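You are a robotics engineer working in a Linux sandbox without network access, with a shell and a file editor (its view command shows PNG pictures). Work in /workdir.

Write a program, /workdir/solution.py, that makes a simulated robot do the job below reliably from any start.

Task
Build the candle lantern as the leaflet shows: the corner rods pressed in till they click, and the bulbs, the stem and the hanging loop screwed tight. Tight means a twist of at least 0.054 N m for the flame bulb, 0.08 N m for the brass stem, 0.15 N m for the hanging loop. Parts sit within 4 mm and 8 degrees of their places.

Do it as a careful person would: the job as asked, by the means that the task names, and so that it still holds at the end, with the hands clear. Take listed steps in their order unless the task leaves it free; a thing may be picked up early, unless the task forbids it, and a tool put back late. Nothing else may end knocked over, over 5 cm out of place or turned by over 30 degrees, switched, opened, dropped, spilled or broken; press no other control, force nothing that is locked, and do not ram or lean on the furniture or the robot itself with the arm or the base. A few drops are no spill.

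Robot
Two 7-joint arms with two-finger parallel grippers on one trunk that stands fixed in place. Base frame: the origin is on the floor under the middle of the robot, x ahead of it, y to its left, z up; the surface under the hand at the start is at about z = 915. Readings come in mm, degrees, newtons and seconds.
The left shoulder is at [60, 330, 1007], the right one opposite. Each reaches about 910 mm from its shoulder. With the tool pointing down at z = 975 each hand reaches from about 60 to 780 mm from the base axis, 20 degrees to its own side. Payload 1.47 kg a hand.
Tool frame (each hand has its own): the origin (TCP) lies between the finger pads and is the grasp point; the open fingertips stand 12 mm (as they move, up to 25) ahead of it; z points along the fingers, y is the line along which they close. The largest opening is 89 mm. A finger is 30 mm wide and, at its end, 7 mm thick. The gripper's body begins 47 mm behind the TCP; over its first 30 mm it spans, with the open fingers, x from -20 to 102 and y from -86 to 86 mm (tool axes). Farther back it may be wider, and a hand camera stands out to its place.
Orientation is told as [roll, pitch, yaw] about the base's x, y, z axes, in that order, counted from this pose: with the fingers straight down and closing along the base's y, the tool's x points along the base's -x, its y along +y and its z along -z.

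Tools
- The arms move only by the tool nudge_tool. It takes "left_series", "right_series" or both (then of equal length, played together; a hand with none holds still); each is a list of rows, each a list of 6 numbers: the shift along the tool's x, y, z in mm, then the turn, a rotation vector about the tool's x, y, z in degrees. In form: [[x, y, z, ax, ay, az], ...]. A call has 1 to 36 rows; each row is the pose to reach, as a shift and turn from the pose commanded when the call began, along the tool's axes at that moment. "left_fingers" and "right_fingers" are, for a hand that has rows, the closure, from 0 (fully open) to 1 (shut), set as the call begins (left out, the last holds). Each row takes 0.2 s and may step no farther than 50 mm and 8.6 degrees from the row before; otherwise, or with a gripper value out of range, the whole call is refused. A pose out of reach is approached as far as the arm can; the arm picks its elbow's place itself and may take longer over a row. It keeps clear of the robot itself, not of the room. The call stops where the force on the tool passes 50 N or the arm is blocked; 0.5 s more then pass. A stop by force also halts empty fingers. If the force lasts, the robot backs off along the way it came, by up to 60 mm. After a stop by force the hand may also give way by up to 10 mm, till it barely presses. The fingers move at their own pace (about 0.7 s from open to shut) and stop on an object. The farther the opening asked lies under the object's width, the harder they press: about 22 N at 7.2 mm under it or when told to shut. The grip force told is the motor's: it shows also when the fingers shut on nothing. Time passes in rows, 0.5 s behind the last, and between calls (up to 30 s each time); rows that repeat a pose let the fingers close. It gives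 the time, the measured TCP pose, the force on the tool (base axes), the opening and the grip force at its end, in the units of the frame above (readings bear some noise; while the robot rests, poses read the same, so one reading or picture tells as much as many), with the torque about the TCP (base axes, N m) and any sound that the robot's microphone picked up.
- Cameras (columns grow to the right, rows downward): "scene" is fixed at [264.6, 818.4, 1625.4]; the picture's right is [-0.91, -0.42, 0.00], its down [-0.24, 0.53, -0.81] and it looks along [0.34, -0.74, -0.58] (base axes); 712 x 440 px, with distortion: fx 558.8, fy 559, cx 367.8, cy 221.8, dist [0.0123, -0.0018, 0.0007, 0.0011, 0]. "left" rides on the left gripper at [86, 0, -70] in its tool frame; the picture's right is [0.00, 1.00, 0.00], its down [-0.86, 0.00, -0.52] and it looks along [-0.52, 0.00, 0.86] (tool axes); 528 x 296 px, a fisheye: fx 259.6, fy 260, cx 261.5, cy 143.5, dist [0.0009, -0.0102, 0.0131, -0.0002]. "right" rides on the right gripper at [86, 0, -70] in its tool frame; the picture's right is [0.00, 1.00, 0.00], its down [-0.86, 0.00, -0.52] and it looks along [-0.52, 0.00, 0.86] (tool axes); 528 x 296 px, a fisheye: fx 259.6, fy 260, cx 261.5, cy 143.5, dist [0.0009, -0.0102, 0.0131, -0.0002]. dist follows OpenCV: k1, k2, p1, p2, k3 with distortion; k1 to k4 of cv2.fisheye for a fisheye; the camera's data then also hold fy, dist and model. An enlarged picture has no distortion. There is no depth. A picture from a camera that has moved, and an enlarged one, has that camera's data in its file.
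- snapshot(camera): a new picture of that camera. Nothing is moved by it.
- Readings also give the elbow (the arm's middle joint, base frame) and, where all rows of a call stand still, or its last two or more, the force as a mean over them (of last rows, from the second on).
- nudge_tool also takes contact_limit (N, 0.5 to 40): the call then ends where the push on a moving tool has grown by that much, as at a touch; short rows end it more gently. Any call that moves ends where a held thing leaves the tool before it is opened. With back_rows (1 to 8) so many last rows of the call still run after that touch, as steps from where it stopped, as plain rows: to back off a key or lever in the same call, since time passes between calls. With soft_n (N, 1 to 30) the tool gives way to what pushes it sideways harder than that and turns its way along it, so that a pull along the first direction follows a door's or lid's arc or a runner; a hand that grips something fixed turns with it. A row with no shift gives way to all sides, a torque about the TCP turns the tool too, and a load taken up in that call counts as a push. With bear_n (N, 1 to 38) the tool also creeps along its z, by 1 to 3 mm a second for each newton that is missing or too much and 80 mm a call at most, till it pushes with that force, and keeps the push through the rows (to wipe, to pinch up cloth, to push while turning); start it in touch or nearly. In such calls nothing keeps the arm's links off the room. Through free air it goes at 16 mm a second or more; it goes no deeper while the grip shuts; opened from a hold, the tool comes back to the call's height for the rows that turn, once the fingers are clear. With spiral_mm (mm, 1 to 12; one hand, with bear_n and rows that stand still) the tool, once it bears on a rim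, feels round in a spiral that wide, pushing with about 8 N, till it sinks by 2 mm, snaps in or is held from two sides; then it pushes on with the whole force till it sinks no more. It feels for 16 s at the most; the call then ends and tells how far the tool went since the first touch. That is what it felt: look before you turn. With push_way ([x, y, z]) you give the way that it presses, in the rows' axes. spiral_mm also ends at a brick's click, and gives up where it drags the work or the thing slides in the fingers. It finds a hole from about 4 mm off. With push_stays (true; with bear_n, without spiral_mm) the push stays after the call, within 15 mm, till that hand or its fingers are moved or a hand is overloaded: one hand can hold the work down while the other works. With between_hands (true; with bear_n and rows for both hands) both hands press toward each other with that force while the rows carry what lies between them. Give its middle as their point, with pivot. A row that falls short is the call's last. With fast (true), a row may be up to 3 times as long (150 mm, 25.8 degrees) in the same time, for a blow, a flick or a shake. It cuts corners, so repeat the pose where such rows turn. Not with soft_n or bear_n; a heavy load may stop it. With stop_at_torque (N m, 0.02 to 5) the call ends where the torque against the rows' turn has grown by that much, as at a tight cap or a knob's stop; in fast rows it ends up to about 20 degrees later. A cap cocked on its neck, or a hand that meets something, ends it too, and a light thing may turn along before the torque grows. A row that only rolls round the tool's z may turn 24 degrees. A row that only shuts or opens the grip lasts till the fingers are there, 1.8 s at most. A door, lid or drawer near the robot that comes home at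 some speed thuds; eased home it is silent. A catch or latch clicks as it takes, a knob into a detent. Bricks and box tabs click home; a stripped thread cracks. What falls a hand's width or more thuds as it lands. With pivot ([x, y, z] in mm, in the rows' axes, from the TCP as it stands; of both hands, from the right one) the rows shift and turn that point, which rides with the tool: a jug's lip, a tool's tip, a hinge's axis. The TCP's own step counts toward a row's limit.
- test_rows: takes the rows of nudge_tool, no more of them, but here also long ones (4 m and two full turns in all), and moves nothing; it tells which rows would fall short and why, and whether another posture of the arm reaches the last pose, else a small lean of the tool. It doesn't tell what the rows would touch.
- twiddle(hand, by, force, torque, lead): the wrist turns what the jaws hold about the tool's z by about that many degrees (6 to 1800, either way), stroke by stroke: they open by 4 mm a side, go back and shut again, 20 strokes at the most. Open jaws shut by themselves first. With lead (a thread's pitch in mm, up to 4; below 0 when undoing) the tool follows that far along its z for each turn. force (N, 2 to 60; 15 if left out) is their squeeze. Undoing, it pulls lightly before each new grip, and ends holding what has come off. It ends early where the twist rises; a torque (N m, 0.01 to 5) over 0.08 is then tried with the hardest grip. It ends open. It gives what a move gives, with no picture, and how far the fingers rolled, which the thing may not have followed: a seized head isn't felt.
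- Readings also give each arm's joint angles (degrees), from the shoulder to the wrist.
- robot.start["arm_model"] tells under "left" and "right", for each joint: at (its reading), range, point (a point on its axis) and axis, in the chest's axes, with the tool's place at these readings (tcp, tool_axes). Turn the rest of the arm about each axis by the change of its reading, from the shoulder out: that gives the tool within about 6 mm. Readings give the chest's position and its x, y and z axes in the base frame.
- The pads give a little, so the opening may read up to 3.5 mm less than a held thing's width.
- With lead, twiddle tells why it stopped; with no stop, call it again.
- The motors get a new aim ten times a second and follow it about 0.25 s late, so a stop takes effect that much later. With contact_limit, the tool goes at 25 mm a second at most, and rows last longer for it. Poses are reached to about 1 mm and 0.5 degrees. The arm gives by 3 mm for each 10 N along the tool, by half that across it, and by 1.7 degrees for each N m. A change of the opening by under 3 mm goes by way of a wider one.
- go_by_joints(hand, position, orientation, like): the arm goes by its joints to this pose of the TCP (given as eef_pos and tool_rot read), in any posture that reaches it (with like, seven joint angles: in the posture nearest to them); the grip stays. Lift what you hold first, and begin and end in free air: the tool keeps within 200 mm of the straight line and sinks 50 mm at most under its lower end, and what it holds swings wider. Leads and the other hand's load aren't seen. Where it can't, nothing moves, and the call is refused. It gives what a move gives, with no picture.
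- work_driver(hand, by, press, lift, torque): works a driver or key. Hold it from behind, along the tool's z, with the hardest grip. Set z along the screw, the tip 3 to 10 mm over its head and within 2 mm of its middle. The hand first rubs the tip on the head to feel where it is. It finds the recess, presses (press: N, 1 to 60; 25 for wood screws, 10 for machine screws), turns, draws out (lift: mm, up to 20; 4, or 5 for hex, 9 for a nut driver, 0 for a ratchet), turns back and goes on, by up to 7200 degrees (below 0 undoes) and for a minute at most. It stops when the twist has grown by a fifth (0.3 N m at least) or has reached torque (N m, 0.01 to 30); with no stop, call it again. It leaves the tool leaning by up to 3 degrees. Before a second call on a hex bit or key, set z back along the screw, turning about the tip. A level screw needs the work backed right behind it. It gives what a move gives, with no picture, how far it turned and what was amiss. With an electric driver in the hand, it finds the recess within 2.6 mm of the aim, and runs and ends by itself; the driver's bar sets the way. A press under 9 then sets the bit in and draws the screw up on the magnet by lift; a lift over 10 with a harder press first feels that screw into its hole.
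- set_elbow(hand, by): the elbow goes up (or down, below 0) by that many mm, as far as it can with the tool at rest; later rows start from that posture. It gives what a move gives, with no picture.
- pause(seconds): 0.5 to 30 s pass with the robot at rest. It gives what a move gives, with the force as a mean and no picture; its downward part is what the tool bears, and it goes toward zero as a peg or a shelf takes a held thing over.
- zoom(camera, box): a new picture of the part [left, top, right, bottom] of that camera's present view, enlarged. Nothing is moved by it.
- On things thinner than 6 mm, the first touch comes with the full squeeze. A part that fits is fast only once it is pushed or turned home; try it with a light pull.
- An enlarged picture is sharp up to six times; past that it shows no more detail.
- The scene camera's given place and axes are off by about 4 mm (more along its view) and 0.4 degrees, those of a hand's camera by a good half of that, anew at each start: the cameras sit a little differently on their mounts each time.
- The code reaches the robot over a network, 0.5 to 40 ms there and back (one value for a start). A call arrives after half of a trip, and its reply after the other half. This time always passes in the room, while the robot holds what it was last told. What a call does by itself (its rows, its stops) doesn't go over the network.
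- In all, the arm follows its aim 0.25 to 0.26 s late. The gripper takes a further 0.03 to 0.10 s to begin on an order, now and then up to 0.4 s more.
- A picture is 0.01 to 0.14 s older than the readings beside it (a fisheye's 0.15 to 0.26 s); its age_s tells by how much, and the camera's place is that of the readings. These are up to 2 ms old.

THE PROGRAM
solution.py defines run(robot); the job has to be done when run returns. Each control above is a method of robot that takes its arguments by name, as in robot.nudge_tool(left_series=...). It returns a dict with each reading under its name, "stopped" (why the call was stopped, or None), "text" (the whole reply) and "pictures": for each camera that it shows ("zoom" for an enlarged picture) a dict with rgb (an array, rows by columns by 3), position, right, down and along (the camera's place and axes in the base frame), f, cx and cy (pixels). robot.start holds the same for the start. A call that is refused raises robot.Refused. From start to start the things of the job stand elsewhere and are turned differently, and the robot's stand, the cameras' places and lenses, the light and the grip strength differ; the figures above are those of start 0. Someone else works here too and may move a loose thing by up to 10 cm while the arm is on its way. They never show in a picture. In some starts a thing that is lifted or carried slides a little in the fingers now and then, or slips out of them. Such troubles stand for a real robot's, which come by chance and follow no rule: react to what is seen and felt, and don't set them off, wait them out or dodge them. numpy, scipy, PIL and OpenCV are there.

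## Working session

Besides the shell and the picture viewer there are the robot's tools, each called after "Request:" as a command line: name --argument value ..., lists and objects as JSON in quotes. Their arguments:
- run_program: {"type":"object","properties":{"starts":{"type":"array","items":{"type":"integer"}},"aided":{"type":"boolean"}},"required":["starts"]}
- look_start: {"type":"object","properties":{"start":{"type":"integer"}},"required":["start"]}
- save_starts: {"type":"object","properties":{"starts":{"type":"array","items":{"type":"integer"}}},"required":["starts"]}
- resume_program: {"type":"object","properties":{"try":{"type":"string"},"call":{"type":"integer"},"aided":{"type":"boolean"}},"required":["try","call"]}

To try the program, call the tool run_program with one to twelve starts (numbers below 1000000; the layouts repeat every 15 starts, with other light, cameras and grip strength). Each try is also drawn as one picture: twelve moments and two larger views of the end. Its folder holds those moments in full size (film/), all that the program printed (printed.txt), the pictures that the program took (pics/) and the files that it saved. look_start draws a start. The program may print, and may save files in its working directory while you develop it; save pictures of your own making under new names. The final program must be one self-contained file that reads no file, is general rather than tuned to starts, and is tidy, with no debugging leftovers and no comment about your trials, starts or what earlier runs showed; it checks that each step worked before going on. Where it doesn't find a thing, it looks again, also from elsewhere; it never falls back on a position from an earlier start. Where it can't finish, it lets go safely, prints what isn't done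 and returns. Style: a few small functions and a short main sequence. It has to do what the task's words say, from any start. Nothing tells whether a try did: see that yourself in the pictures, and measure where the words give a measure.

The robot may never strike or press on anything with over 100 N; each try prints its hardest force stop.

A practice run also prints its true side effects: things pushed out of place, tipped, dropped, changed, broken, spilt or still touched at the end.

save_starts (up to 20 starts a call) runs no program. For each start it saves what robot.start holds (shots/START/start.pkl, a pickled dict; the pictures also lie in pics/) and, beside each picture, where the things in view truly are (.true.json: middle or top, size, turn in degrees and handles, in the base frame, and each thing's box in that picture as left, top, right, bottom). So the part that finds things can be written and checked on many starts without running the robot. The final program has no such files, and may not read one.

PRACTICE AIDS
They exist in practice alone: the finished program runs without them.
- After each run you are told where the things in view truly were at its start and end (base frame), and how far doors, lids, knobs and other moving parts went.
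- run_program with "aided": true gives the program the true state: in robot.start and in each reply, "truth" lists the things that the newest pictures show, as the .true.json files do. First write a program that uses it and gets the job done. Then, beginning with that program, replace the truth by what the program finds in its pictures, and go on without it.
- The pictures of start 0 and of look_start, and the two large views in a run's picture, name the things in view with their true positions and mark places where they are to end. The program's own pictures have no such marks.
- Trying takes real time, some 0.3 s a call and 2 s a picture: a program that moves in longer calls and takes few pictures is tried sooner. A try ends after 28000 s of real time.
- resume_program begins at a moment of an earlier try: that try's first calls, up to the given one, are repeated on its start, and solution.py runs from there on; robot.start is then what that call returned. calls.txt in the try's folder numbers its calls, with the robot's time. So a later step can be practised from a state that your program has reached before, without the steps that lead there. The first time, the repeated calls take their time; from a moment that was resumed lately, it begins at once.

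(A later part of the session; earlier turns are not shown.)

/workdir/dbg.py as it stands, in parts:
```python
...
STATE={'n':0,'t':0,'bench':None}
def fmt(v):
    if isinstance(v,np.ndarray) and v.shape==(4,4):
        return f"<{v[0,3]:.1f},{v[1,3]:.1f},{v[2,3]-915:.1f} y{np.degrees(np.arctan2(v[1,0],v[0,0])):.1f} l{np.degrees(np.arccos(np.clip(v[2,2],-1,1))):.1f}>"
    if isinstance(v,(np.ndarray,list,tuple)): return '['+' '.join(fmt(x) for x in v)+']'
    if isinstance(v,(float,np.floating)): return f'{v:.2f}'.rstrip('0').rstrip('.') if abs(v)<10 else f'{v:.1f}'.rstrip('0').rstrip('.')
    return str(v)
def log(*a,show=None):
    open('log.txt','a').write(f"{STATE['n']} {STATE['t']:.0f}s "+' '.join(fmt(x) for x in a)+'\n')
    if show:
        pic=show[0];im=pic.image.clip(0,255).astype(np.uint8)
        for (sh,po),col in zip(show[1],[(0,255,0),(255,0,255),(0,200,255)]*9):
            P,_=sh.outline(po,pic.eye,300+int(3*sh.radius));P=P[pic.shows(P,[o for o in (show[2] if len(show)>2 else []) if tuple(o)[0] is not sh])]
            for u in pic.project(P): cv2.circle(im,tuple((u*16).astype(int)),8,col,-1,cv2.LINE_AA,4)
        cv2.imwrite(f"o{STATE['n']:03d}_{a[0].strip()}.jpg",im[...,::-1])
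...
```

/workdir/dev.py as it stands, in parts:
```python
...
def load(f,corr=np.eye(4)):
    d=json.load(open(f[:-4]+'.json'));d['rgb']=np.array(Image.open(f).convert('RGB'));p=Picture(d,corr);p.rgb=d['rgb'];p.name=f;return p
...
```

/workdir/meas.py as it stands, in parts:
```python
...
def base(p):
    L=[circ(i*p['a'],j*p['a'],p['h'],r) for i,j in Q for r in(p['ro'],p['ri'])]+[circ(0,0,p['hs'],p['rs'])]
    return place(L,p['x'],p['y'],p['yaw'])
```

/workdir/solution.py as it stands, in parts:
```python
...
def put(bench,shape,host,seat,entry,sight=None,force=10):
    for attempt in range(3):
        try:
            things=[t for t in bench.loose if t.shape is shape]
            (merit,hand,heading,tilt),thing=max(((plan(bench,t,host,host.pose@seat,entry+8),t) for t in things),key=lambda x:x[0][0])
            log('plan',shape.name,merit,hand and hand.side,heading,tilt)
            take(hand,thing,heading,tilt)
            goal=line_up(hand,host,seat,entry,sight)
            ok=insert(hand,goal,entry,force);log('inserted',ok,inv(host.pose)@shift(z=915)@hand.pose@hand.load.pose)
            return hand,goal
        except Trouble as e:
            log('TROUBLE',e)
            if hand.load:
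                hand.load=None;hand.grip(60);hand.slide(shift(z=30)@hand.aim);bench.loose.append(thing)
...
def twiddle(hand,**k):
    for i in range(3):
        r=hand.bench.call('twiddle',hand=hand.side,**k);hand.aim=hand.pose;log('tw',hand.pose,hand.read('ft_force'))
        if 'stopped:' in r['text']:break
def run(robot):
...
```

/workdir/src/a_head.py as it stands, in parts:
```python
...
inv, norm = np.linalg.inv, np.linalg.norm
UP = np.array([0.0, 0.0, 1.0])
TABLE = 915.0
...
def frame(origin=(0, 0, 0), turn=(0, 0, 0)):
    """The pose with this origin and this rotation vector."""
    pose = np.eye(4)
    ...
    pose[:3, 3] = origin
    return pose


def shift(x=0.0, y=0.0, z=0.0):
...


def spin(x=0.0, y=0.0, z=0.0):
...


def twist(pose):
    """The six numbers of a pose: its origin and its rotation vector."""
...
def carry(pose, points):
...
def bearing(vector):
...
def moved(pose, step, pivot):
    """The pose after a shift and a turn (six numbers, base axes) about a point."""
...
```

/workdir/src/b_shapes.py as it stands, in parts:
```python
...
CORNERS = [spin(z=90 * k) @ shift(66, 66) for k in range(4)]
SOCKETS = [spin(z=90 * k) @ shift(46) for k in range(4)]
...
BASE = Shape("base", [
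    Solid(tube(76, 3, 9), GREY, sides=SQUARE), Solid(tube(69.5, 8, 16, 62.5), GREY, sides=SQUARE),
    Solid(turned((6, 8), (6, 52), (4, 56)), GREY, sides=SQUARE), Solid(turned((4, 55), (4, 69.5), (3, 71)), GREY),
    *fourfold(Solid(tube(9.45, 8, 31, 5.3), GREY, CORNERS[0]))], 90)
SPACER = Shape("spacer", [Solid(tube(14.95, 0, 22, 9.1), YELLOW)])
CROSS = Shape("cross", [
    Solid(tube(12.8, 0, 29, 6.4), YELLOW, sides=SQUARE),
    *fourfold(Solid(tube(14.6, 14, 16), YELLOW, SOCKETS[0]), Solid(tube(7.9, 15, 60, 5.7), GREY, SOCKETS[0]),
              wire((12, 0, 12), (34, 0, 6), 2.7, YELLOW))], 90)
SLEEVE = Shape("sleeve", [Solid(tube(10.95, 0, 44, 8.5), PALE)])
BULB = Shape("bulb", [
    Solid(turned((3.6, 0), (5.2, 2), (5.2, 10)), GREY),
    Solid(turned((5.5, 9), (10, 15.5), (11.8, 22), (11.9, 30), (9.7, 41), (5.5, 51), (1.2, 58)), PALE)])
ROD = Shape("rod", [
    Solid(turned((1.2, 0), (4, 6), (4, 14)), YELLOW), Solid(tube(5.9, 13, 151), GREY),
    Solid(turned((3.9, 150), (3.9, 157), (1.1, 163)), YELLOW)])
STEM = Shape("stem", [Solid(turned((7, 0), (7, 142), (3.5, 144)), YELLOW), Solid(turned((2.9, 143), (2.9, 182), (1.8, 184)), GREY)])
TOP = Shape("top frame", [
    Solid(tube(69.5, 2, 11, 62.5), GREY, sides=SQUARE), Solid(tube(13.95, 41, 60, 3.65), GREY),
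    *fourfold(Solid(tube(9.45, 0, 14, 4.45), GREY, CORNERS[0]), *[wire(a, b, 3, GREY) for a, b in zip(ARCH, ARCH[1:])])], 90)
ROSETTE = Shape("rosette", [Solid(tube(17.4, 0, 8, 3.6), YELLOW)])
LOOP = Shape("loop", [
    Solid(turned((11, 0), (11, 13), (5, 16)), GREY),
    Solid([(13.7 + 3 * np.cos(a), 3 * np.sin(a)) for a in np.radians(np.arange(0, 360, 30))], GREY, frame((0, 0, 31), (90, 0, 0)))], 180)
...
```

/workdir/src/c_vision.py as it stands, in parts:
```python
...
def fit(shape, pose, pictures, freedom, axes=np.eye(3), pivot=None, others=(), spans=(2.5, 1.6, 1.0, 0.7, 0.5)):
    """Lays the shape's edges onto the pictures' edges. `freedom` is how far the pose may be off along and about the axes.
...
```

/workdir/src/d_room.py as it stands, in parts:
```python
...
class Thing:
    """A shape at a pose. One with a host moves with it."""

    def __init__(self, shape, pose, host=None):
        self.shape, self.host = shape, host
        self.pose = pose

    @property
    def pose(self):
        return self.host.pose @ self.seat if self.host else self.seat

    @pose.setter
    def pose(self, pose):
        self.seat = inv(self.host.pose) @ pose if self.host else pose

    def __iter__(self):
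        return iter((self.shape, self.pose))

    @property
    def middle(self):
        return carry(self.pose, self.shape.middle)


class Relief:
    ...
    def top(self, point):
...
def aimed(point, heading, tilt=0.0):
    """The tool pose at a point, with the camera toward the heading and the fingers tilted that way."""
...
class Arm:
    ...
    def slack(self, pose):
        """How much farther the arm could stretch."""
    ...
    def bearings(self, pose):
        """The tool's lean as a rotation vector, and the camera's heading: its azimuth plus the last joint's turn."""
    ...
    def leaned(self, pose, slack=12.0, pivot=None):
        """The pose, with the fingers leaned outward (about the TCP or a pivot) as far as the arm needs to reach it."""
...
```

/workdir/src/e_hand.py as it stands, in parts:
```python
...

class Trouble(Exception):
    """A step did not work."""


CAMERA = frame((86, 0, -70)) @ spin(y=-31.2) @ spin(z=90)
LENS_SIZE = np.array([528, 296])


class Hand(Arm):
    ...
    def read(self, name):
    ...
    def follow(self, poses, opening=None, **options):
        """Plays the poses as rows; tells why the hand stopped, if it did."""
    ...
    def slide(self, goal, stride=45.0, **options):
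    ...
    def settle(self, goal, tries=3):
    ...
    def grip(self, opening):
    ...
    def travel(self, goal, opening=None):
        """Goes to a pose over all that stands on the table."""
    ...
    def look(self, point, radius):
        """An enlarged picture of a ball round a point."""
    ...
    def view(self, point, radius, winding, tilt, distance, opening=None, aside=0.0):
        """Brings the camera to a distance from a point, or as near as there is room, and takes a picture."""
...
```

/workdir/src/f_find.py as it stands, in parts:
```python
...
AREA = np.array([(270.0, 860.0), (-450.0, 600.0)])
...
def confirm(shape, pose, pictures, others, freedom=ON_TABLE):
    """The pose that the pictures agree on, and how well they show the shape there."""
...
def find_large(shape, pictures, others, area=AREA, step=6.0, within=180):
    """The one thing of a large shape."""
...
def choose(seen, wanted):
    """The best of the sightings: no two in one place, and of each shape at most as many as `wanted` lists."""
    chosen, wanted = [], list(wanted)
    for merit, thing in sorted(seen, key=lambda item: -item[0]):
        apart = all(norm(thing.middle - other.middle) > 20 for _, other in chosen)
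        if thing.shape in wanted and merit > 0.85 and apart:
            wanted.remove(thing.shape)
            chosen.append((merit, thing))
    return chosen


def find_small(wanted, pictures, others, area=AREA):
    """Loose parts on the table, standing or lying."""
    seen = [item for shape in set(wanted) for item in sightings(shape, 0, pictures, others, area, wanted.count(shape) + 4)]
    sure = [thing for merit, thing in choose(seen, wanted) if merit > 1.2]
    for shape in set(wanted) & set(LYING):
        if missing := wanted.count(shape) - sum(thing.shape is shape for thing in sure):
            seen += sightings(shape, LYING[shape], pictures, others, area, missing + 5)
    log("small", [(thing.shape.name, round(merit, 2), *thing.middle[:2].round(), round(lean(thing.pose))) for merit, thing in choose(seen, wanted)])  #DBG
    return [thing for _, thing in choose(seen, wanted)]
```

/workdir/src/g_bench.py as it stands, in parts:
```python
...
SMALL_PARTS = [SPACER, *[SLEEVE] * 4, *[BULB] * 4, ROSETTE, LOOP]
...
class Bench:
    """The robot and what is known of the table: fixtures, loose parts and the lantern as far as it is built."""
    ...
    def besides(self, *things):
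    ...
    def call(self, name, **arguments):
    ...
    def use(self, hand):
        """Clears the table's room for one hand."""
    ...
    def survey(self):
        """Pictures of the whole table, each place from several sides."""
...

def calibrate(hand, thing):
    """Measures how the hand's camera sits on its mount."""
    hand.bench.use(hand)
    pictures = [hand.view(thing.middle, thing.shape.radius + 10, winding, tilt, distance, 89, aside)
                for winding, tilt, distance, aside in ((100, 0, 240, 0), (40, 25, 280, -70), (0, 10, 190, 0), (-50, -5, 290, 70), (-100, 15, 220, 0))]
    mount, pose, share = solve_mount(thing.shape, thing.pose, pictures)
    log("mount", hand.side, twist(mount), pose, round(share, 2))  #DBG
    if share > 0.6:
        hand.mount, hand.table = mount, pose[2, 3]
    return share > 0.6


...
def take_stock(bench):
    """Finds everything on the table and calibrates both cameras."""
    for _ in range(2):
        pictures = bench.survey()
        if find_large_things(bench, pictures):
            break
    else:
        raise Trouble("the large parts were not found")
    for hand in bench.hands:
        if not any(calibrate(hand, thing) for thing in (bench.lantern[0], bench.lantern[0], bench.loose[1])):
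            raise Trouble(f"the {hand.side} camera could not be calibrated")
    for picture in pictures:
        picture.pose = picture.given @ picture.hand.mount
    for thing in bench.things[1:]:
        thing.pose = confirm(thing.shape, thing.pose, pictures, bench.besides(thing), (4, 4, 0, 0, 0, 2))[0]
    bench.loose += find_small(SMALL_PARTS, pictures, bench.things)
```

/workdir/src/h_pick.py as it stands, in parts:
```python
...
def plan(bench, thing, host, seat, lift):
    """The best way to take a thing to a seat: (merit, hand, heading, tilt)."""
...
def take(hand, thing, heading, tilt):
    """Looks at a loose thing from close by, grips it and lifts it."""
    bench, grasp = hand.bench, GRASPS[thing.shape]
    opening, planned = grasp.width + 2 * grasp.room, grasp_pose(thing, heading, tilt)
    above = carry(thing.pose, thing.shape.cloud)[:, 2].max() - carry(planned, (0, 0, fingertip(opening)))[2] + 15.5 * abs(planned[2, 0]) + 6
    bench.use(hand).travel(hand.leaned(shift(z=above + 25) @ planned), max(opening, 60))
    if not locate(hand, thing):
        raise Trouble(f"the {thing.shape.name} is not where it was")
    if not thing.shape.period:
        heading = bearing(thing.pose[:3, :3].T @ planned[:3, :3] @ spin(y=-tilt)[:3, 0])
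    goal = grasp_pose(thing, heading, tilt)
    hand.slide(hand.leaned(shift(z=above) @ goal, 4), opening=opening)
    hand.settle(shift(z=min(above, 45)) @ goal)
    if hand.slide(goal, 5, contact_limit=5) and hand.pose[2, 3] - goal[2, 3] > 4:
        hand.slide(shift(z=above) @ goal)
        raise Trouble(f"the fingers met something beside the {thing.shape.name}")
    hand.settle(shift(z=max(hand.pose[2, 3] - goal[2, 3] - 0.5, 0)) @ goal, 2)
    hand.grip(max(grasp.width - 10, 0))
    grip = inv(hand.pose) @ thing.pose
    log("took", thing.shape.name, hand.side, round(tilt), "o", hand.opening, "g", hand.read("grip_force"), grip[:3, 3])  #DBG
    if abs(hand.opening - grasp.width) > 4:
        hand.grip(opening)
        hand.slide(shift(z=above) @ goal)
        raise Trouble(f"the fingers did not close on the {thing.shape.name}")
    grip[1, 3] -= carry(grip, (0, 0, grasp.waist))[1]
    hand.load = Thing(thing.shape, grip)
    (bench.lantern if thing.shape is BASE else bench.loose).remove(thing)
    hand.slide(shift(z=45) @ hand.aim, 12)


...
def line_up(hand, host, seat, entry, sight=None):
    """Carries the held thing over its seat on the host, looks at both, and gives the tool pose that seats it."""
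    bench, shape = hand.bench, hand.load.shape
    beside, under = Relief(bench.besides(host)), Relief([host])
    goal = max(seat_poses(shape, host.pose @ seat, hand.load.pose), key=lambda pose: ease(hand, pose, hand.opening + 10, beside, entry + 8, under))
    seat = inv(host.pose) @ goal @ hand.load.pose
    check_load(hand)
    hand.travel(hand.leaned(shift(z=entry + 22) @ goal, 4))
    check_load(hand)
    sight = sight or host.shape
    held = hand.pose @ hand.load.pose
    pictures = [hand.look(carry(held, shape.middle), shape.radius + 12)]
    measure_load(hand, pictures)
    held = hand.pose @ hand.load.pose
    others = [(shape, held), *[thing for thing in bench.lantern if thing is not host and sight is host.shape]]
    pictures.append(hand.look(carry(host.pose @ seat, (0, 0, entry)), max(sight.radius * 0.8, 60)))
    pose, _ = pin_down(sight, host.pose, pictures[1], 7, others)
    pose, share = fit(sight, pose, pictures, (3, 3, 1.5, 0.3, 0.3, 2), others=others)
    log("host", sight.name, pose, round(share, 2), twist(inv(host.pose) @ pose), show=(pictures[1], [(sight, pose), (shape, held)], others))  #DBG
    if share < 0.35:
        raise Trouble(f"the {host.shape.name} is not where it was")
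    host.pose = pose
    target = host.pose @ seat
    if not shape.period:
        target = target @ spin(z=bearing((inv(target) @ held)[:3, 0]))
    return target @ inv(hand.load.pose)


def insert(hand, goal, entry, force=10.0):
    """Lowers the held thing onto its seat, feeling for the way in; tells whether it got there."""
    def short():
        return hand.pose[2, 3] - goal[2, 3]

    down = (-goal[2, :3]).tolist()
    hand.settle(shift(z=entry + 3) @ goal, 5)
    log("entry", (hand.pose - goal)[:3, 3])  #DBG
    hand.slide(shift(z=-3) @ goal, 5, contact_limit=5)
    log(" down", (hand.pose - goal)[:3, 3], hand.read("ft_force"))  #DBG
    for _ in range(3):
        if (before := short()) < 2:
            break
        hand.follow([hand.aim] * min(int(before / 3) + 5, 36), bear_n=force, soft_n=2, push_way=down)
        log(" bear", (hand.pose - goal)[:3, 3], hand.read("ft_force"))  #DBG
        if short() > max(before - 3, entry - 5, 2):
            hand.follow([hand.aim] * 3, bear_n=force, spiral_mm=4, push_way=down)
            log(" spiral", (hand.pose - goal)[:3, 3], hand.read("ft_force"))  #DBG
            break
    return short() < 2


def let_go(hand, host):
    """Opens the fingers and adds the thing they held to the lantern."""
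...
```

```bash
cd /workdir && sed -n 38,75p runs/017_start5/trace.txt | cut -c1-250; tail -5 runs/017_start5/printed.txt; cat runs/017_start5/calls.txt | head -3 | cut -c1-200
```

```text
38 98.1 nudge_tool left rows=8 {'left_fingers': 0.0} p=[602.4, 71.3, 1133.7] r=[-4.7, -1.2, 106.3] F=[-0.1, 0.9, -0.1] M=[0.01, 0.0, -0.01] o=88.9 g=0.1 J=[30.2, 30.2, -5.5, 48.8, -1.3, 98.4, -48.4] 
39 98.1 zoom left rows=0 {'camera': 'left', 'box': [222, 41, 425, 244]} p=[602.4, 71.3, 1133.7] r=[-4.7, -1.2, 106.3] F=[-0.1, 0.9, -0.1] M=[0.01, 0.0, -0.01] o=88.9 g=0.1 J=[30.2, 30.2, -5.5, 48.8, -1.3, 98.4, -48.4] 
40 100.3 nudge_tool left rows=8 {'left_fingers': 0.0} p=[531.2, 124.0, 1073.7] r=[-0.1, 15.3, 55.8] F=[0.6, 0.3, 0.0] M=[-0.01, 0.04, -0.03] o=88.9 g=0.0 J=[15.8, 10.3, 1.0, 87.2, 14.4, 87.1, -108.6] 
41 100.3 zoom left rows=0 {'camera': 'left', 'box': [128, 11, 392, 275]} p=[531.2, 124.0, 1073.7] r=[-0.1, 15.3, 55.8] F=[0.6, 0.3, 0.0] M=[-0.01, 0.04, -0.03] o=88.9 g=0.0 J=[15.8, 10.3, 1.0, 87.2, 14.4, 87.1, -108.6] 
42 106.4 nudge_tool left rows=21 {} p=[260.5, 478.8, 1258.4] r=[-0.1, 0.1, -150.0] F=[0.0, 0.9, 0.0] M=[0.02, -0.02, -0.02] o=88.9 g=0.1 J=[-17.8, -30.9, -9.5, 94.3, -5.5, 116.0, 1.6] 
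43 111.8 nudge_tool right rows=23 {'right_fingers': 0.0} p=[492.5, 135.7, 1086.8] r=[4.1, -0.5, -36.2] F=[-0.2, 0.3, -0.4] M=[0.01, 0.01, 0.0] o=88.8 g=0.1 J=[54.6, 34.5, -14.3, 50.9, 8.3, 91.1, -100.2] 
44 111.8 zoom right rows=0 {'camera': 'right', 'box': [138, 20, 383, 265]} p=[492.5, 135.7, 1086.8] r=[4.1, -0.5, -36.2] F=[-0.2, 0.3, -0.4] M=[0.01, 0.01, 0.0] o=88.8 g=0.1 J=[54.6, 34.5, -14.3, 50.9, 8.3, 91.1, -100.2] 
45 114.3 nudge_tool right rows=10 {'right_fingers': 0.0} p=[597.7, 94.9, 1130.1] r=[-0.2, 25.0, -96.5] F=[-0.6, 0.1, -0.4] M=[0.04, 0.0, 0.01] o=88.8 g=0.0 J=[39.3, 36.5, -15.8, 46.4, 30.2, 83.9, -55.5] 
46 114.3 zoom right rows=0 {'camera': 'right', 'box': [93, 39, 302, 248]} p=[597.7, 94.9, 1130.1] r=[-0.2, 25.0, -96.5] F=[-0.6, 0.1, -0.4] M=[0.04, 0.0, 0.01] o=88.8 g=0.0 J=[39.3, 36.5, -15.8, 46.4, 30.2, 83.9, -55.5] 
47 116.3 nudge_tool right rows=7 {'right_fingers': 0.0} p=[526.5, 117.3, 1045.4] r=[-0.1, 10.1, -136.3] F=[0.5, -0.1, 0.7] M=[-0.02, -0.06, 0.03] o=88.8 g=0.0 J=[64.2, 29.3, -29.8, 71.0, 15.7, 73.3, -8.1] 
48 116.3 zoom right rows=0 {'camera': 'right', 'box': [112, 0, 410, 292]} p=[526.5, 117.3, 1045.4] r=[-0.1, 10.1, -136.3] F=[0.5, -0.1, 0.7] M=[-0.02, -0.06, 0.03] o=88.8 g=0.0 J=[64.2, 29.3, -29.8, 71.0, 15.7, 73.3, -8.1] 
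49 118.5 nudge_tool right rows=8 {'right_fingers': 0.0} p=[559.1, 127.5, 1151.5] r=[-18.4, 10.4, 172.9] F=[-0.7, 0.2, -0.1] M=[0.0, -0.01, -0.02] o=88.8 g=0.0 J=[59.6, 32.2, -34.0, 53.3, 25.4, 79.1, 37.9] 
50 118.5 zoom right rows=0 {'camera': 'right', 'box': [222, 42, 425, 244]} p=[559.1, 127.5, 1151.5] r=[-18.4, 10.4, 172.9] F=[-0.7, 0.2, -0.1] M=[0.0, -0.01, -0.02] o=88.8 g=0.0 J=[59.6, 32.2, -34.0, 53.3, 25.4, 79.1, 37.9] 
51 120.7 nudge_tool right rows=8 {'right_fingers': 0.0} p=[518.5, 114.4, 1072.4] r=[-6.2, 13.7, 122.3] F=[0.5, -0.4, -0.6] M=[-0.02, -0.03, -0.03] o=88.8 g=0.0 J=[73.1, 42.3, -48.3, 51.6, 16.2, 91.0, 93.1] 
52 120.7 zoom right rows=0 {'camera': 'right', 'box': [129, 10, 394, 275]} p=[518.5, 114.4, 1072.4] r=[-6.2, 13.7, 122.3] F=[0.5, -0.4, -0.6] M=[-0.02, -0.03, -0.03] o=88.8 g=0.0 J=[73.1, 42.3, -48.3, 51.6, 16.2, 91.0, 93.1] 
53 128.2 nudge_tool right rows=27 {'right_fingers': 0.0} p=[491.0, 136.6, 1086.5] r=[4.0, -1.0, -36.2] F=[0.4, -1.5, 0.4] M=[-0.01, 0.0, 0.02] o=88.8 g=0.0 J=[52.9, 34.2, -10.1, 51.2, 5.3, 90.9, -98.9] 
54 128.2 zoom right rows=0 {'camera': 'right', 'box': [138, 20, 384, 266]} p=[491.0, 136.6, 1086.5] r=[4.0, -1.0, -36.2] F=[0.4, -1.5, 0.4] M=[-0.01, 0.0, 0.02] o=88.8 g=0.0 J=[52.9, 34.2, -10.1, 51.2, 5.3, 90.9, -98.9] 
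55 130.8 nudge_tool right rows=10 {'right_fingers': 0.0} p=[597.3, 94.4, 1130.6] r=[0.2, 24.9, -96.0] F=[0.0, -0.2, 0.2] M=[0.01, 0.01, 0.04] o=88.8 g=0.0 J=[37.7, 35.9, -12.1, 47.0, 27.4, 83.1, -55.1] 
56 130.8 zoom right rows=0 {'camera': 'right', 'box': [92, 38, 301, 247]} p=[597.3, 94.4, 1130.6] r=[0.2, 24.9, -96.0] F=[0.0, -0.2, 0.2] M=[0.01, 0.01, 0.04] o=88.8 g=0.0 J=[37.7, 35.9, -12.1, 47.0, 27.4, 83.1, -55.1] 
57 132.8 nudge_tool right rows=7 {'right_fingers': 0.0} p=[526.8, 117.7, 1045.6] r=[-0.1, 10.1, -136.1] F=[0.0, -0.4, -0.3] M=[-0.02, 0.01, 0.0] o=88.8 g=0.1 J=[61.9, 28.8, -26.4, 70.8, 13.9, 73.1, -7.3] 
58 132.8 zoom right rows=0 {'camera': 'right', 'box': [113, 0, 410, 292]} p=[526.8, 117.7, 1045.6] r=[-0.1, 10.1, -136.1] F=[0.0, -0.4, -0.3] M=[-0.02, 0.01, 0.0] o=88.8 g=0.1 J=[61.9, 28.8, -26.4, 70.8, 13.9, 73.1, -7.3] 
59 134.9 nudge_tool right rows=8 {'right_fingers': 0.0} p=[559.4, 126.5, 1151.8] r=[-18.5, 10.4, 173.0] F=[-0.8, -0.5, -0.4] M=[0.01, 0.04, -0.03] o=88.8 g=0.1 J=[57.9, 31.5, -30.7, 53.6, 23.3, 78.6, 38.4] 
60 134.9 zoom right rows=0 {'camera': 'right', 'box': [221, 42, 424, 244]} p=[559.4, 126.5, 1151.8] r=[-18.5, 10.4, 173.0] F=[-0.8, -0.5, -0.4] M=[0.01, 0.04, -0.03] o=88.8 g=0.1 J=[57.9, 31.5, -30.7, 53.6, 23.3, 78.6, 38.4] 
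61 137.1 nudge_tool right rows=8 {'right_fingers': 0.0} p=[518.1, 114.4, 1072.4] r=[-6.0, 13.9, 122.3] F=[0.6, 0.4, -0.8] M=[-0.01, 0.01, -0.02] o=88.8 g=0.0 J=[72.2, 41.8, -46.0, 51.4, 14.5, 91.1, 93.9] 
62 137.1 zoom right rows=0 {'camera': 'right', 'box': [128, 11, 393, 275]} p=[518.1, 114.4, 1072.4] r=[-6.0, 13.9, 122.3] F=[0.6, 0.4, -0.8] M=[-0.01, 0.01, -0.02] o=88.8 g=0.0 J=[72.2, 41.8, -46.0, 51.4, 14.5, 91.1, 93.9] 
63 144.7 nudge_tool right rows=28 {'right_fingers': 0.0} p=[430.5, 328.4, 1063.6] r=[25.5, -4.5, -23.1] F=[1.2, -0.3, 0.0] M=[-0.02, 0.01, 0.02] o=88.8 g=0.0 J=[62.5, 41.7, -2.8, 50.9, 0.6, 61.6, -97.3] 
64 144.7 zoom right rows=0 {'camera': 'right', 'box': [141, 22, 383, 264]} p=[430.5, 328.4, 1063.6] r=[25.5, -4.5, -23.1] F=[1.2, -0.3, 0.0] M=[-0.02, 0.01, 0.02] o=88.8 g=0.0 J=[62.5, 41.7, -2.8, 50.9, 0.6, 61.6, -97.3] 
65 147.3 nudge_tool right rows=10 {'right_fingers': 0.0} p=[532.9, 296.0, 1122.0] r=[18.5, 40.7, -72.1] F=[-0.1, 1.0, 0.1] M=[0.0, 0.01, -0.04] o=88.8 g=0.0 J=[46.9, 40.7, 1.6, 51.2, 27.1, 52.5, -63.0] 
66 147.3 zoom right rows=0 {'camera': 'right', 'box': [94, 40, 300, 245]} p=[532.9, 296.0, 1122.0] r=[18.5, 40.7, -72.1] F=[-0.1, 1.0, 0.1] M=[0.0, 0.01, -0.04] o=88.8 g=0.0 J=[46.9, 40.7, 1.6, 51.2, 27.1, 52.5, -63.0] 
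67 149.3 nudge_tool right rows=7 {'right_fingers': 0.0} p=[478.3, 333.3, 1032.3] r=[-0.1, 30.1, -122.4] F=[0.0, -0.2, 1.2] M=[-0.03, 0.01, 0.01] o=88.8 g=0.0 J=[67.3, 46.4, -19.1, 52.1, 17.3, 53.3, -6.7] 
68 149.3 zoom right rows=0 {'camera': 'right', 'box': [115, 0, 408, 289]} p=[478.3, 333.3, 1032.3] r=[-0.1, 30.1, -122.4] F=[0.0, -0.2, 1.2] M=[-0.03, 0.01, 0.01] o=88.8 g=0.0 J=[67.3, 46.4, -19.1, 52.1, 17.3, 53.3, -6.7] 
69 151.5 nudge_tool right rows=8 {'right_fingers': 0.0} p=[491.9, 324.1, 1143.2] r=[-33.1, 21.4, -177.1] F=[0.8, 0.4, 0.6] M=[0.0, 0.03, -0.02] o=88.8 g=0.0 J=[65.3, 43.2, -22.8, 44.2, 25.8, 57.2, 37.6] 
70 151.5 zoom right rows=0 {'camera': 'right', 'box': [222, 44, 422, 243]} p=[491.9, 324.1, 1143.2] r=[-33.1, 21.4, -177.1] F=[0.8, 0.4, 0.6] M=[0.0, 0.03, -0.02] o=88.8 g=0.0 J=[65.3, 43.2, -22.8, 44.2, 25.8, 57.2, 37.6] 
71 153.9 nudge_tool right rows=9 {'right_fingers': 0.0} p=[462.4, 314.5, 1050.9] r=[-29.7, 8.2, 131.7] F=[0.3, 0.3, 0.3] M=[-0.01, 0.03, 0.02] o=88.8 g=0.1 J=[83.4, 48.7, -43.7, 52.5, 18.3, 60.2, 99.8] 
72 153.9 zoom right rows=0 {'camera': 'right', 'box': [130, 13, 391, 273]} p=[462.4, 314.5, 1050.9] r=[-29.7, 8.2, 131.7] F=[0.3, 0.3, 0.3] M=[-0.01, 0.03, 0.02] o=88.8 g=0.1 J=[83.4, 48.7, -43.7, 52.5, 18.3, 60.2, 99.8] 
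73 182.7 nudge_tool right rows=20 {} p=[260.9, -478.8, 1255.7] r=[0.0, 0.1, 150.1] F=[0.5, 0.4, -0.1] M=[0.0, 0.03, -0.05] o=88.8 g=0.0 J=[85.5, -63.0, -23.5, 87.0, -41.2, 147.1, 67.9] 
74 186.3 nudge_tool left rows=15 {'left_fingers': 0.31955922865013775} p=[668.7, 150.0, 991.8] r=[0.0, 0.0, 164.3] F=[0.2, -0.4, 0.5] M=[0.04, -0.01, 0.02] o=60.8 g=0.1 J=[6.9, 34.9, 15.2, 65.4, -8.8, 80.7, 5.3] 
75 186.3 zoom left rows=0 {'camera': 'left', 'box': [196, 84, 325, 213]} p=[668.7, 150.0, 991.8] r=[0.0, 0.0, 164.3] F=[0.2, -0.4, 0.5] M=[0.04, -0.01, 0.02] o=60.8 g=0.1 J=[6.9, 34.9, 15.2, 65.4, -8.8, 80.7, 5.3] 
                                                                          ~~~^^^
  File "/workdir/dbg.py", line 7, in fmt
    if isinstance(v,(np.ndarray,list,tuple)): return '['+' '.join(fmt(x) for x in v)+']'
                                                                                  ^
TypeError: iteration over a 0-d array
1 6.2 s nudge_tool
2 13.8 s nudge_tool
3 13.8 s zoom
```

View /workdir/runs/017_start5/film.png

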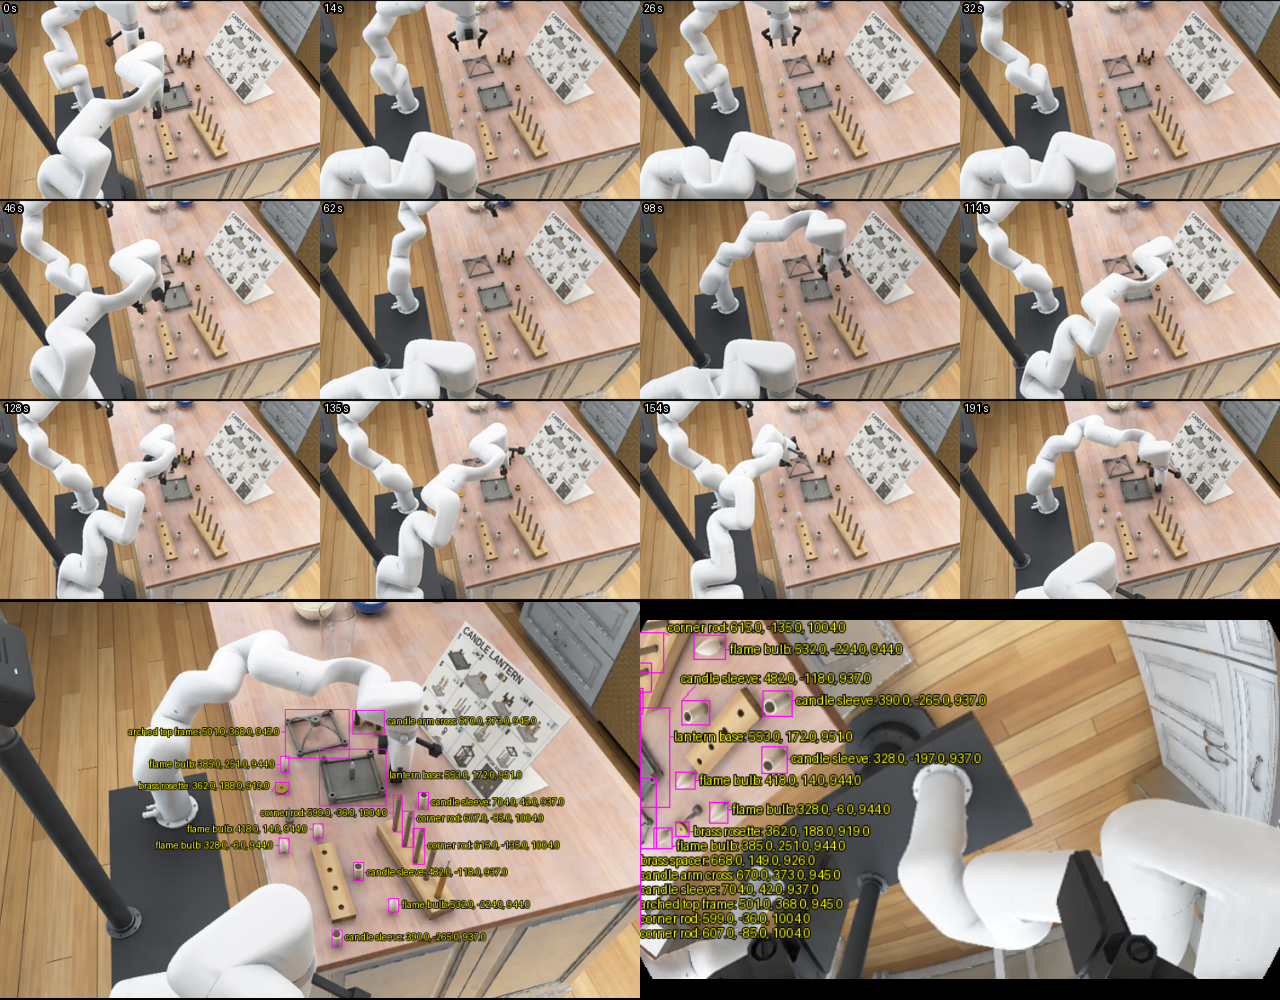

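```bash
cd /workdir && python3 - <<'E'
import re
s=open('dbg.py').read()
s=s.replace("def fmt(v):\n","def fmt(v):\n    if isinstance(v,np.ndarray) and v.ndim==0: v=float(v)\n")
open('dbg.py','w').write(s)

s=open('src/f_find.py').read()
s=s.replace('''def find_small(wanted, pictures, others, area=AREA):
    """Loose parts on the table, standing or lying."""''','''def find_small(wanted, pictures, others, area=AREA, least=0.85):
    """Loose parts on the table, standing or lying."""''')
s=s.replace("apart and merit > 0.85","apart").replace("and merit > 0.85 and apart","and apart")
s=s.replace("return [thing for _, thing in choose(seen, wanted)]","return [thing for merit, thing in choose(seen, wanted) if merit > least]")
open('src/f_find.py','w').write(s)

s=open('src/g_bench.py').read()
s=s.replace('''def calibrate(hand, thing):''','''def search(bench, thing):
    """Finds a thing that is not where it was, first round that place and then on the whole table; tells whether it did."""
    def find(pictures, area, least):
        if thing.shape in (BASE, CROSS, TOP):
            return [find_large(thing.shape, pictures, others, area)]
        return find_small([thing.shape], pictures, others, area, least) or [None]

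    place, others = np.r_[thing.middle[:2], TABLE + 10], [other for other in bench.besides(thing) if other.root is not thing]
    hand = bench.use(min(bench.hands, key=lambda hand: norm(hand.shoulder - place)))
    near = [hand.view(place, 140 + thing.shape.radius, winding, 0, 380, 89) for winding in (110, 0, -110)]
    found = find(near, place[:2, None] + (-130, 130), 1.1)[0] or find(bench.survey(), AREA, 0.85)[0]
    if found:
        thing.pose = max((found.pose @ spin(z=turn) for turn in range(0, 360, thing.shape.period or 360)), key=lambda pose: pose[:3, 0] @ thing.pose[:3, 0])
    return bool(found)


def calibrate(hand, thing):''')
s=s.replace('''    if share > 0.6:
        hand.mount, hand.table = mount, pose[2, 3]
    return share > 0.6''','''    if share > 0.7:
        hand.mount, hand.table, thing.pose = mount, pose[2, 3], frame((*pose[:2, 3], TABLE), (0, 0, bearing(pose[:3, 0])))
    return share > 0.7''')
s=s.replace('''    for hand in bench.hands:
        if not any(calibrate(hand, thing) for thing in (bench.lantern[0], bench.lantern[0], bench.loose[1])):
            raise Trouble(f"the {hand.side} camera could not be calibrated")
    for picture in pictures:
        picture.pose = picture.given @ picture.hand.mount
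    for thing in bench.things[1:]:
        thing.pose = confirm(thing.shape, thing.pose, pictures, bench.besides(thing), (4, 4, 0, 0, 0, 2))[0]
    bench.loose += find_small(SMALL_PARTS, pictures, bench.things)''','''    base, seen = bench.lantern[0], Thing(BASE, bench.lantern[0].pose)
    for hand in bench.hands[::-1]:
        if not (calibrate(hand, base) or any(search(bench, thing) and calibrate(hand, thing) for thing in (base, bench.loose[1], base))):
            raise Trouble(f"the {hand.side} camera could not be calibrated")
    for picture in pictures:
        picture.pose = picture.given @ picture.hand.mount
    for thing in bench.besides(base)[1:]:
        thing.pose = confirm(thing.shape, thing.pose, pictures, bench.besides(thing), (4, 4, 0, 0, 0, 2))[0]
    bench.loose += find_small(SMALL_PARTS, pictures, [seen, *bench.besides(base)])''')
open('src/g_bench.py','w').write(s)

s=open('src/d_room.py').read()
s=s.replace('''    @property
    def middle(self):
        return carry(self.pose, self.shape.middle)
''','''    @property
    def middle(self):
        return carry(self.pose, self.shape.middle)

    @property
    def root(self):
        return self.host.root if self.host else self
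''')
open('src/d_room.py','w').write(s)

s=open('src/e_hand.py').read()
s=s.replace('''class Trouble(Exception):
    """A step did not work."""
''','''class Trouble(Exception):
    """A step did not work. `missing` is a thing that has to be looked for."""

    def __init__(self, text, missing=None):
        super().__init__(text)
        self.missing = missing
''')
open('src/e_hand.py','w').write(s)
s=open('src/h_pick.py').read()
s=s.replace('''raise Trouble(f"the {thing.shape.name} is not where it was")''','''raise Trouble(f"the {thing.shape.name} is not where it was", thing)''')
s=s.replace('''raise Trouble(f"the {host.shape.name} is not where it was")''','''raise Trouble(f"the {host.shape.name} is not where it was", host.root)''')
open('src/h_pick.py','w').write(s)
E
cat > x1.py <<'E'

def put(bench,shape,host,seat,entry,sight=None,force=10):
    for attempt in range(4):
        try:
            things=[t for t in bench.loose if t.shape is shape]
            (merit,hand,heading,tilt),thing=max(((plan(bench,t,host,host.pose@seat,entry+8),t) for t in things),key=lambda x:x[0][0])
            log('plan',shape.name,merit,hand and hand.side,heading,tilt)
            take(hand,thing,heading,tilt)
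            goal=line_up(hand,host,seat,entry,sight)
            ok=insert(hand,goal,entry,force);log('inserted',ok,shift(z=915)@inv(host.pose)@hand.pose@hand.load.pose)
            return hand,goal
        except Trouble as e:
            log('TROUBLE',e)
            if hand.load:
                if hand.read('grip_force')>5: raise
                hand.load=None;hand.grip(60);hand.slide(shift(z=30)@hand.aim);bench.loose.append(thing);search(bench,thing)
            elif e.missing: search(bench,e.missing)
def away(hand,thing,pose):
    thing.pose=pose;hand.slide(hand.leaned(shift(z=50)@hand.aim,4),20)
    pic=hand.look(thing.middle,thing.shape.radius+30);oth=hand.bench.besides(thing)
    p,sh=fit(thing.shape,thing.pose,[pic],(3,3,3,2,2,3),others=oth);log('check',thing.shape.name,twist(inv(thing.pose)@p),sh,show=(pic,[(thing.shape,p)],oth))
def upright(hand,point,opening,heading=None):
    hand.slide(hand.leaned(shift(z=50)@hand.aim,4),20)
    h2=max(hand.bench.hands,key=lambda h:h.slack(aimed(point,0))+30*(h is hand));hand=hand.bench.use(h2)
    g=aimed(point,bearing(point-hand.shoulder) if heading is None else heading);hand.travel(hand.leaned(shift(z=45)@g,4),opening);hand.settle(shift(z=35)@g);hand.slide(g,5,contact_limit=5);hand.settle(g)
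    return hand
def twiddle(hand,**k):
    for i in range(3):
        r=hand.bench.call('twiddle',hand=hand.side,**k);hand.aim=hand.pose;log('tw',hand.pose,hand.read('ft_force'))
        if 'stopped:' in r['text'] or k['by']<500:break
def sides(hand,base):
    for w in (-60,30,110):
        pic=hand.view(carry(base.pose,(0,0,150)),150,w,-25,330,89);log('side',show=(pic,[tuple(t) for t in hand.bench.lantern],hand.bench.lantern))
def run(robot):
    try: experiment(robot)
    except Exception as e:
        import traceback;log('CRASH',traceback.format_exc());print(repr(e)[:150])
def experiment(robot):
    bench=Bench(robot);start=int(os.getcwd().split('start')[-1])
    take_stock(bench);base=bench.lantern[0]
    hand,g=put(bench,SPACER,base,shift(z=9),62);away(hand,let_go(hand,base),base.pose@shift(z=9))
    hand,g=put(bench,CROSS,base,shift(z=31),40);cross=let_go(hand,base);away(hand,cross,g@inv(hand.pose)@cross.pose)
    if start%2==0:
        for s in SOCKETS[:2]:
            hand,g=put(bench,SLEEVE,cross,s@shift(z=15),45);away(hand,let_go(hand,cross),cross.pose@s@shift(z=15))
        for s in SOCKETS[:2]:
            hand,g=put(bench,BULB,cross,s@shift(z=55.6),5);t=let_go(hand,cross);t.pose=cross.pose@s@shift(z=55.6)
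            away(hand,t,t.pose)
            hand=upright(hand,carry(t.pose,(0,0,40)),36)
            twiddle(hand,by=1080,force=12,torque=0.075,lead=2.5);away(hand,t,cross.pose@s@shift(z=49))
        hand=upright(hand,carry(t.pose,(0,0,42)),36)
        for tq in (.1,.15,.2,.3,.45):
            log('torque',tq);twiddle(hand,by=120,force=12,torque=tq,lead=2.5)
        away(hand,t,t.pose)
    else:
        for c in CORNERS:
            hand,g=put(bench,ROD,base,c@shift(z=17),14)
            for f in (10,15,20,25,30,36):
                hand.follow([hand.aim]*8,bear_n=f,push_way=(-g[2,:3]).tolist());log('press',f,shift(z=915)@inv(base.pose)@hand.pose@hand.load.pose,hand.read('ft_force'))
                if 'click' in bench.reading['text']:break
            t=let_go(hand,base);away(hand,t,base.pose@c@shift(z=9))
        hand,g=put(bench,STEM,base,shift(z=66),5);t=let_go(hand,base);away(hand,t,base.pose@shift(z=66))
        hand=upright(hand,carry(t.pose,(0,0,145)),28)
        twiddle(hand,by=1080,force=20,torque=0.13,lead=2);away(hand,t,base.pose@shift(z=60))
        sides(hand,base)
        hand,g=put(bench,TOP,base,shift(z=160),43);top=let_go(hand,base);away(hand,top,top.pose)
        hand,g=put(bench,ROSETTE,top,shift(z=60),25);t=let_go(hand,top);away(hand,t,t.pose)
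        sides(hand,base)
        hand,g=put(bench,LOOP,top,shift(z=77),8)
        for k in range(3):
            _,az,w=hand.bearings(hand.pose)
            axis=hand.pose[:3,:3].T@-UP;n=int(min(w+160,300)/8)
            piv=hand.pose@hand.load.pose
            hand.follow([moved(hand.aim,np.array([0,0,0,0,0,-8.*(i+1)]),piv[:3,3]) for i in range(n)] or [hand.aim],bear_n=4,push_way=axis.tolist(),stop_at_torque=.2)
            log('loop turn',n*8,shift(z=915)@inv(top.pose)@hand.pose@hand.load.pose,hand.read('ft_force'),hand.read('moment'))
            hand.grip(50);up=hand.aim;piv=hand.pose@hand.load.pose
            hand.follow([moved(up,np.array([0,0,0,0,0,7.5*(i+1)]),piv[:3,3]) for i in range(24)]+[moved(up,np.array([0,0,0,0,0,180]),piv[:3,3])]);hand.grip(0)
            log('regrip',hand.opening,hand.read('ft_force'))
        t=let_go(hand,top);away(hand,t,t.pose);sides(hand,base)
E
python3 build.py x1.py && python3 -c "import solution"
```

```text
(no output)
```

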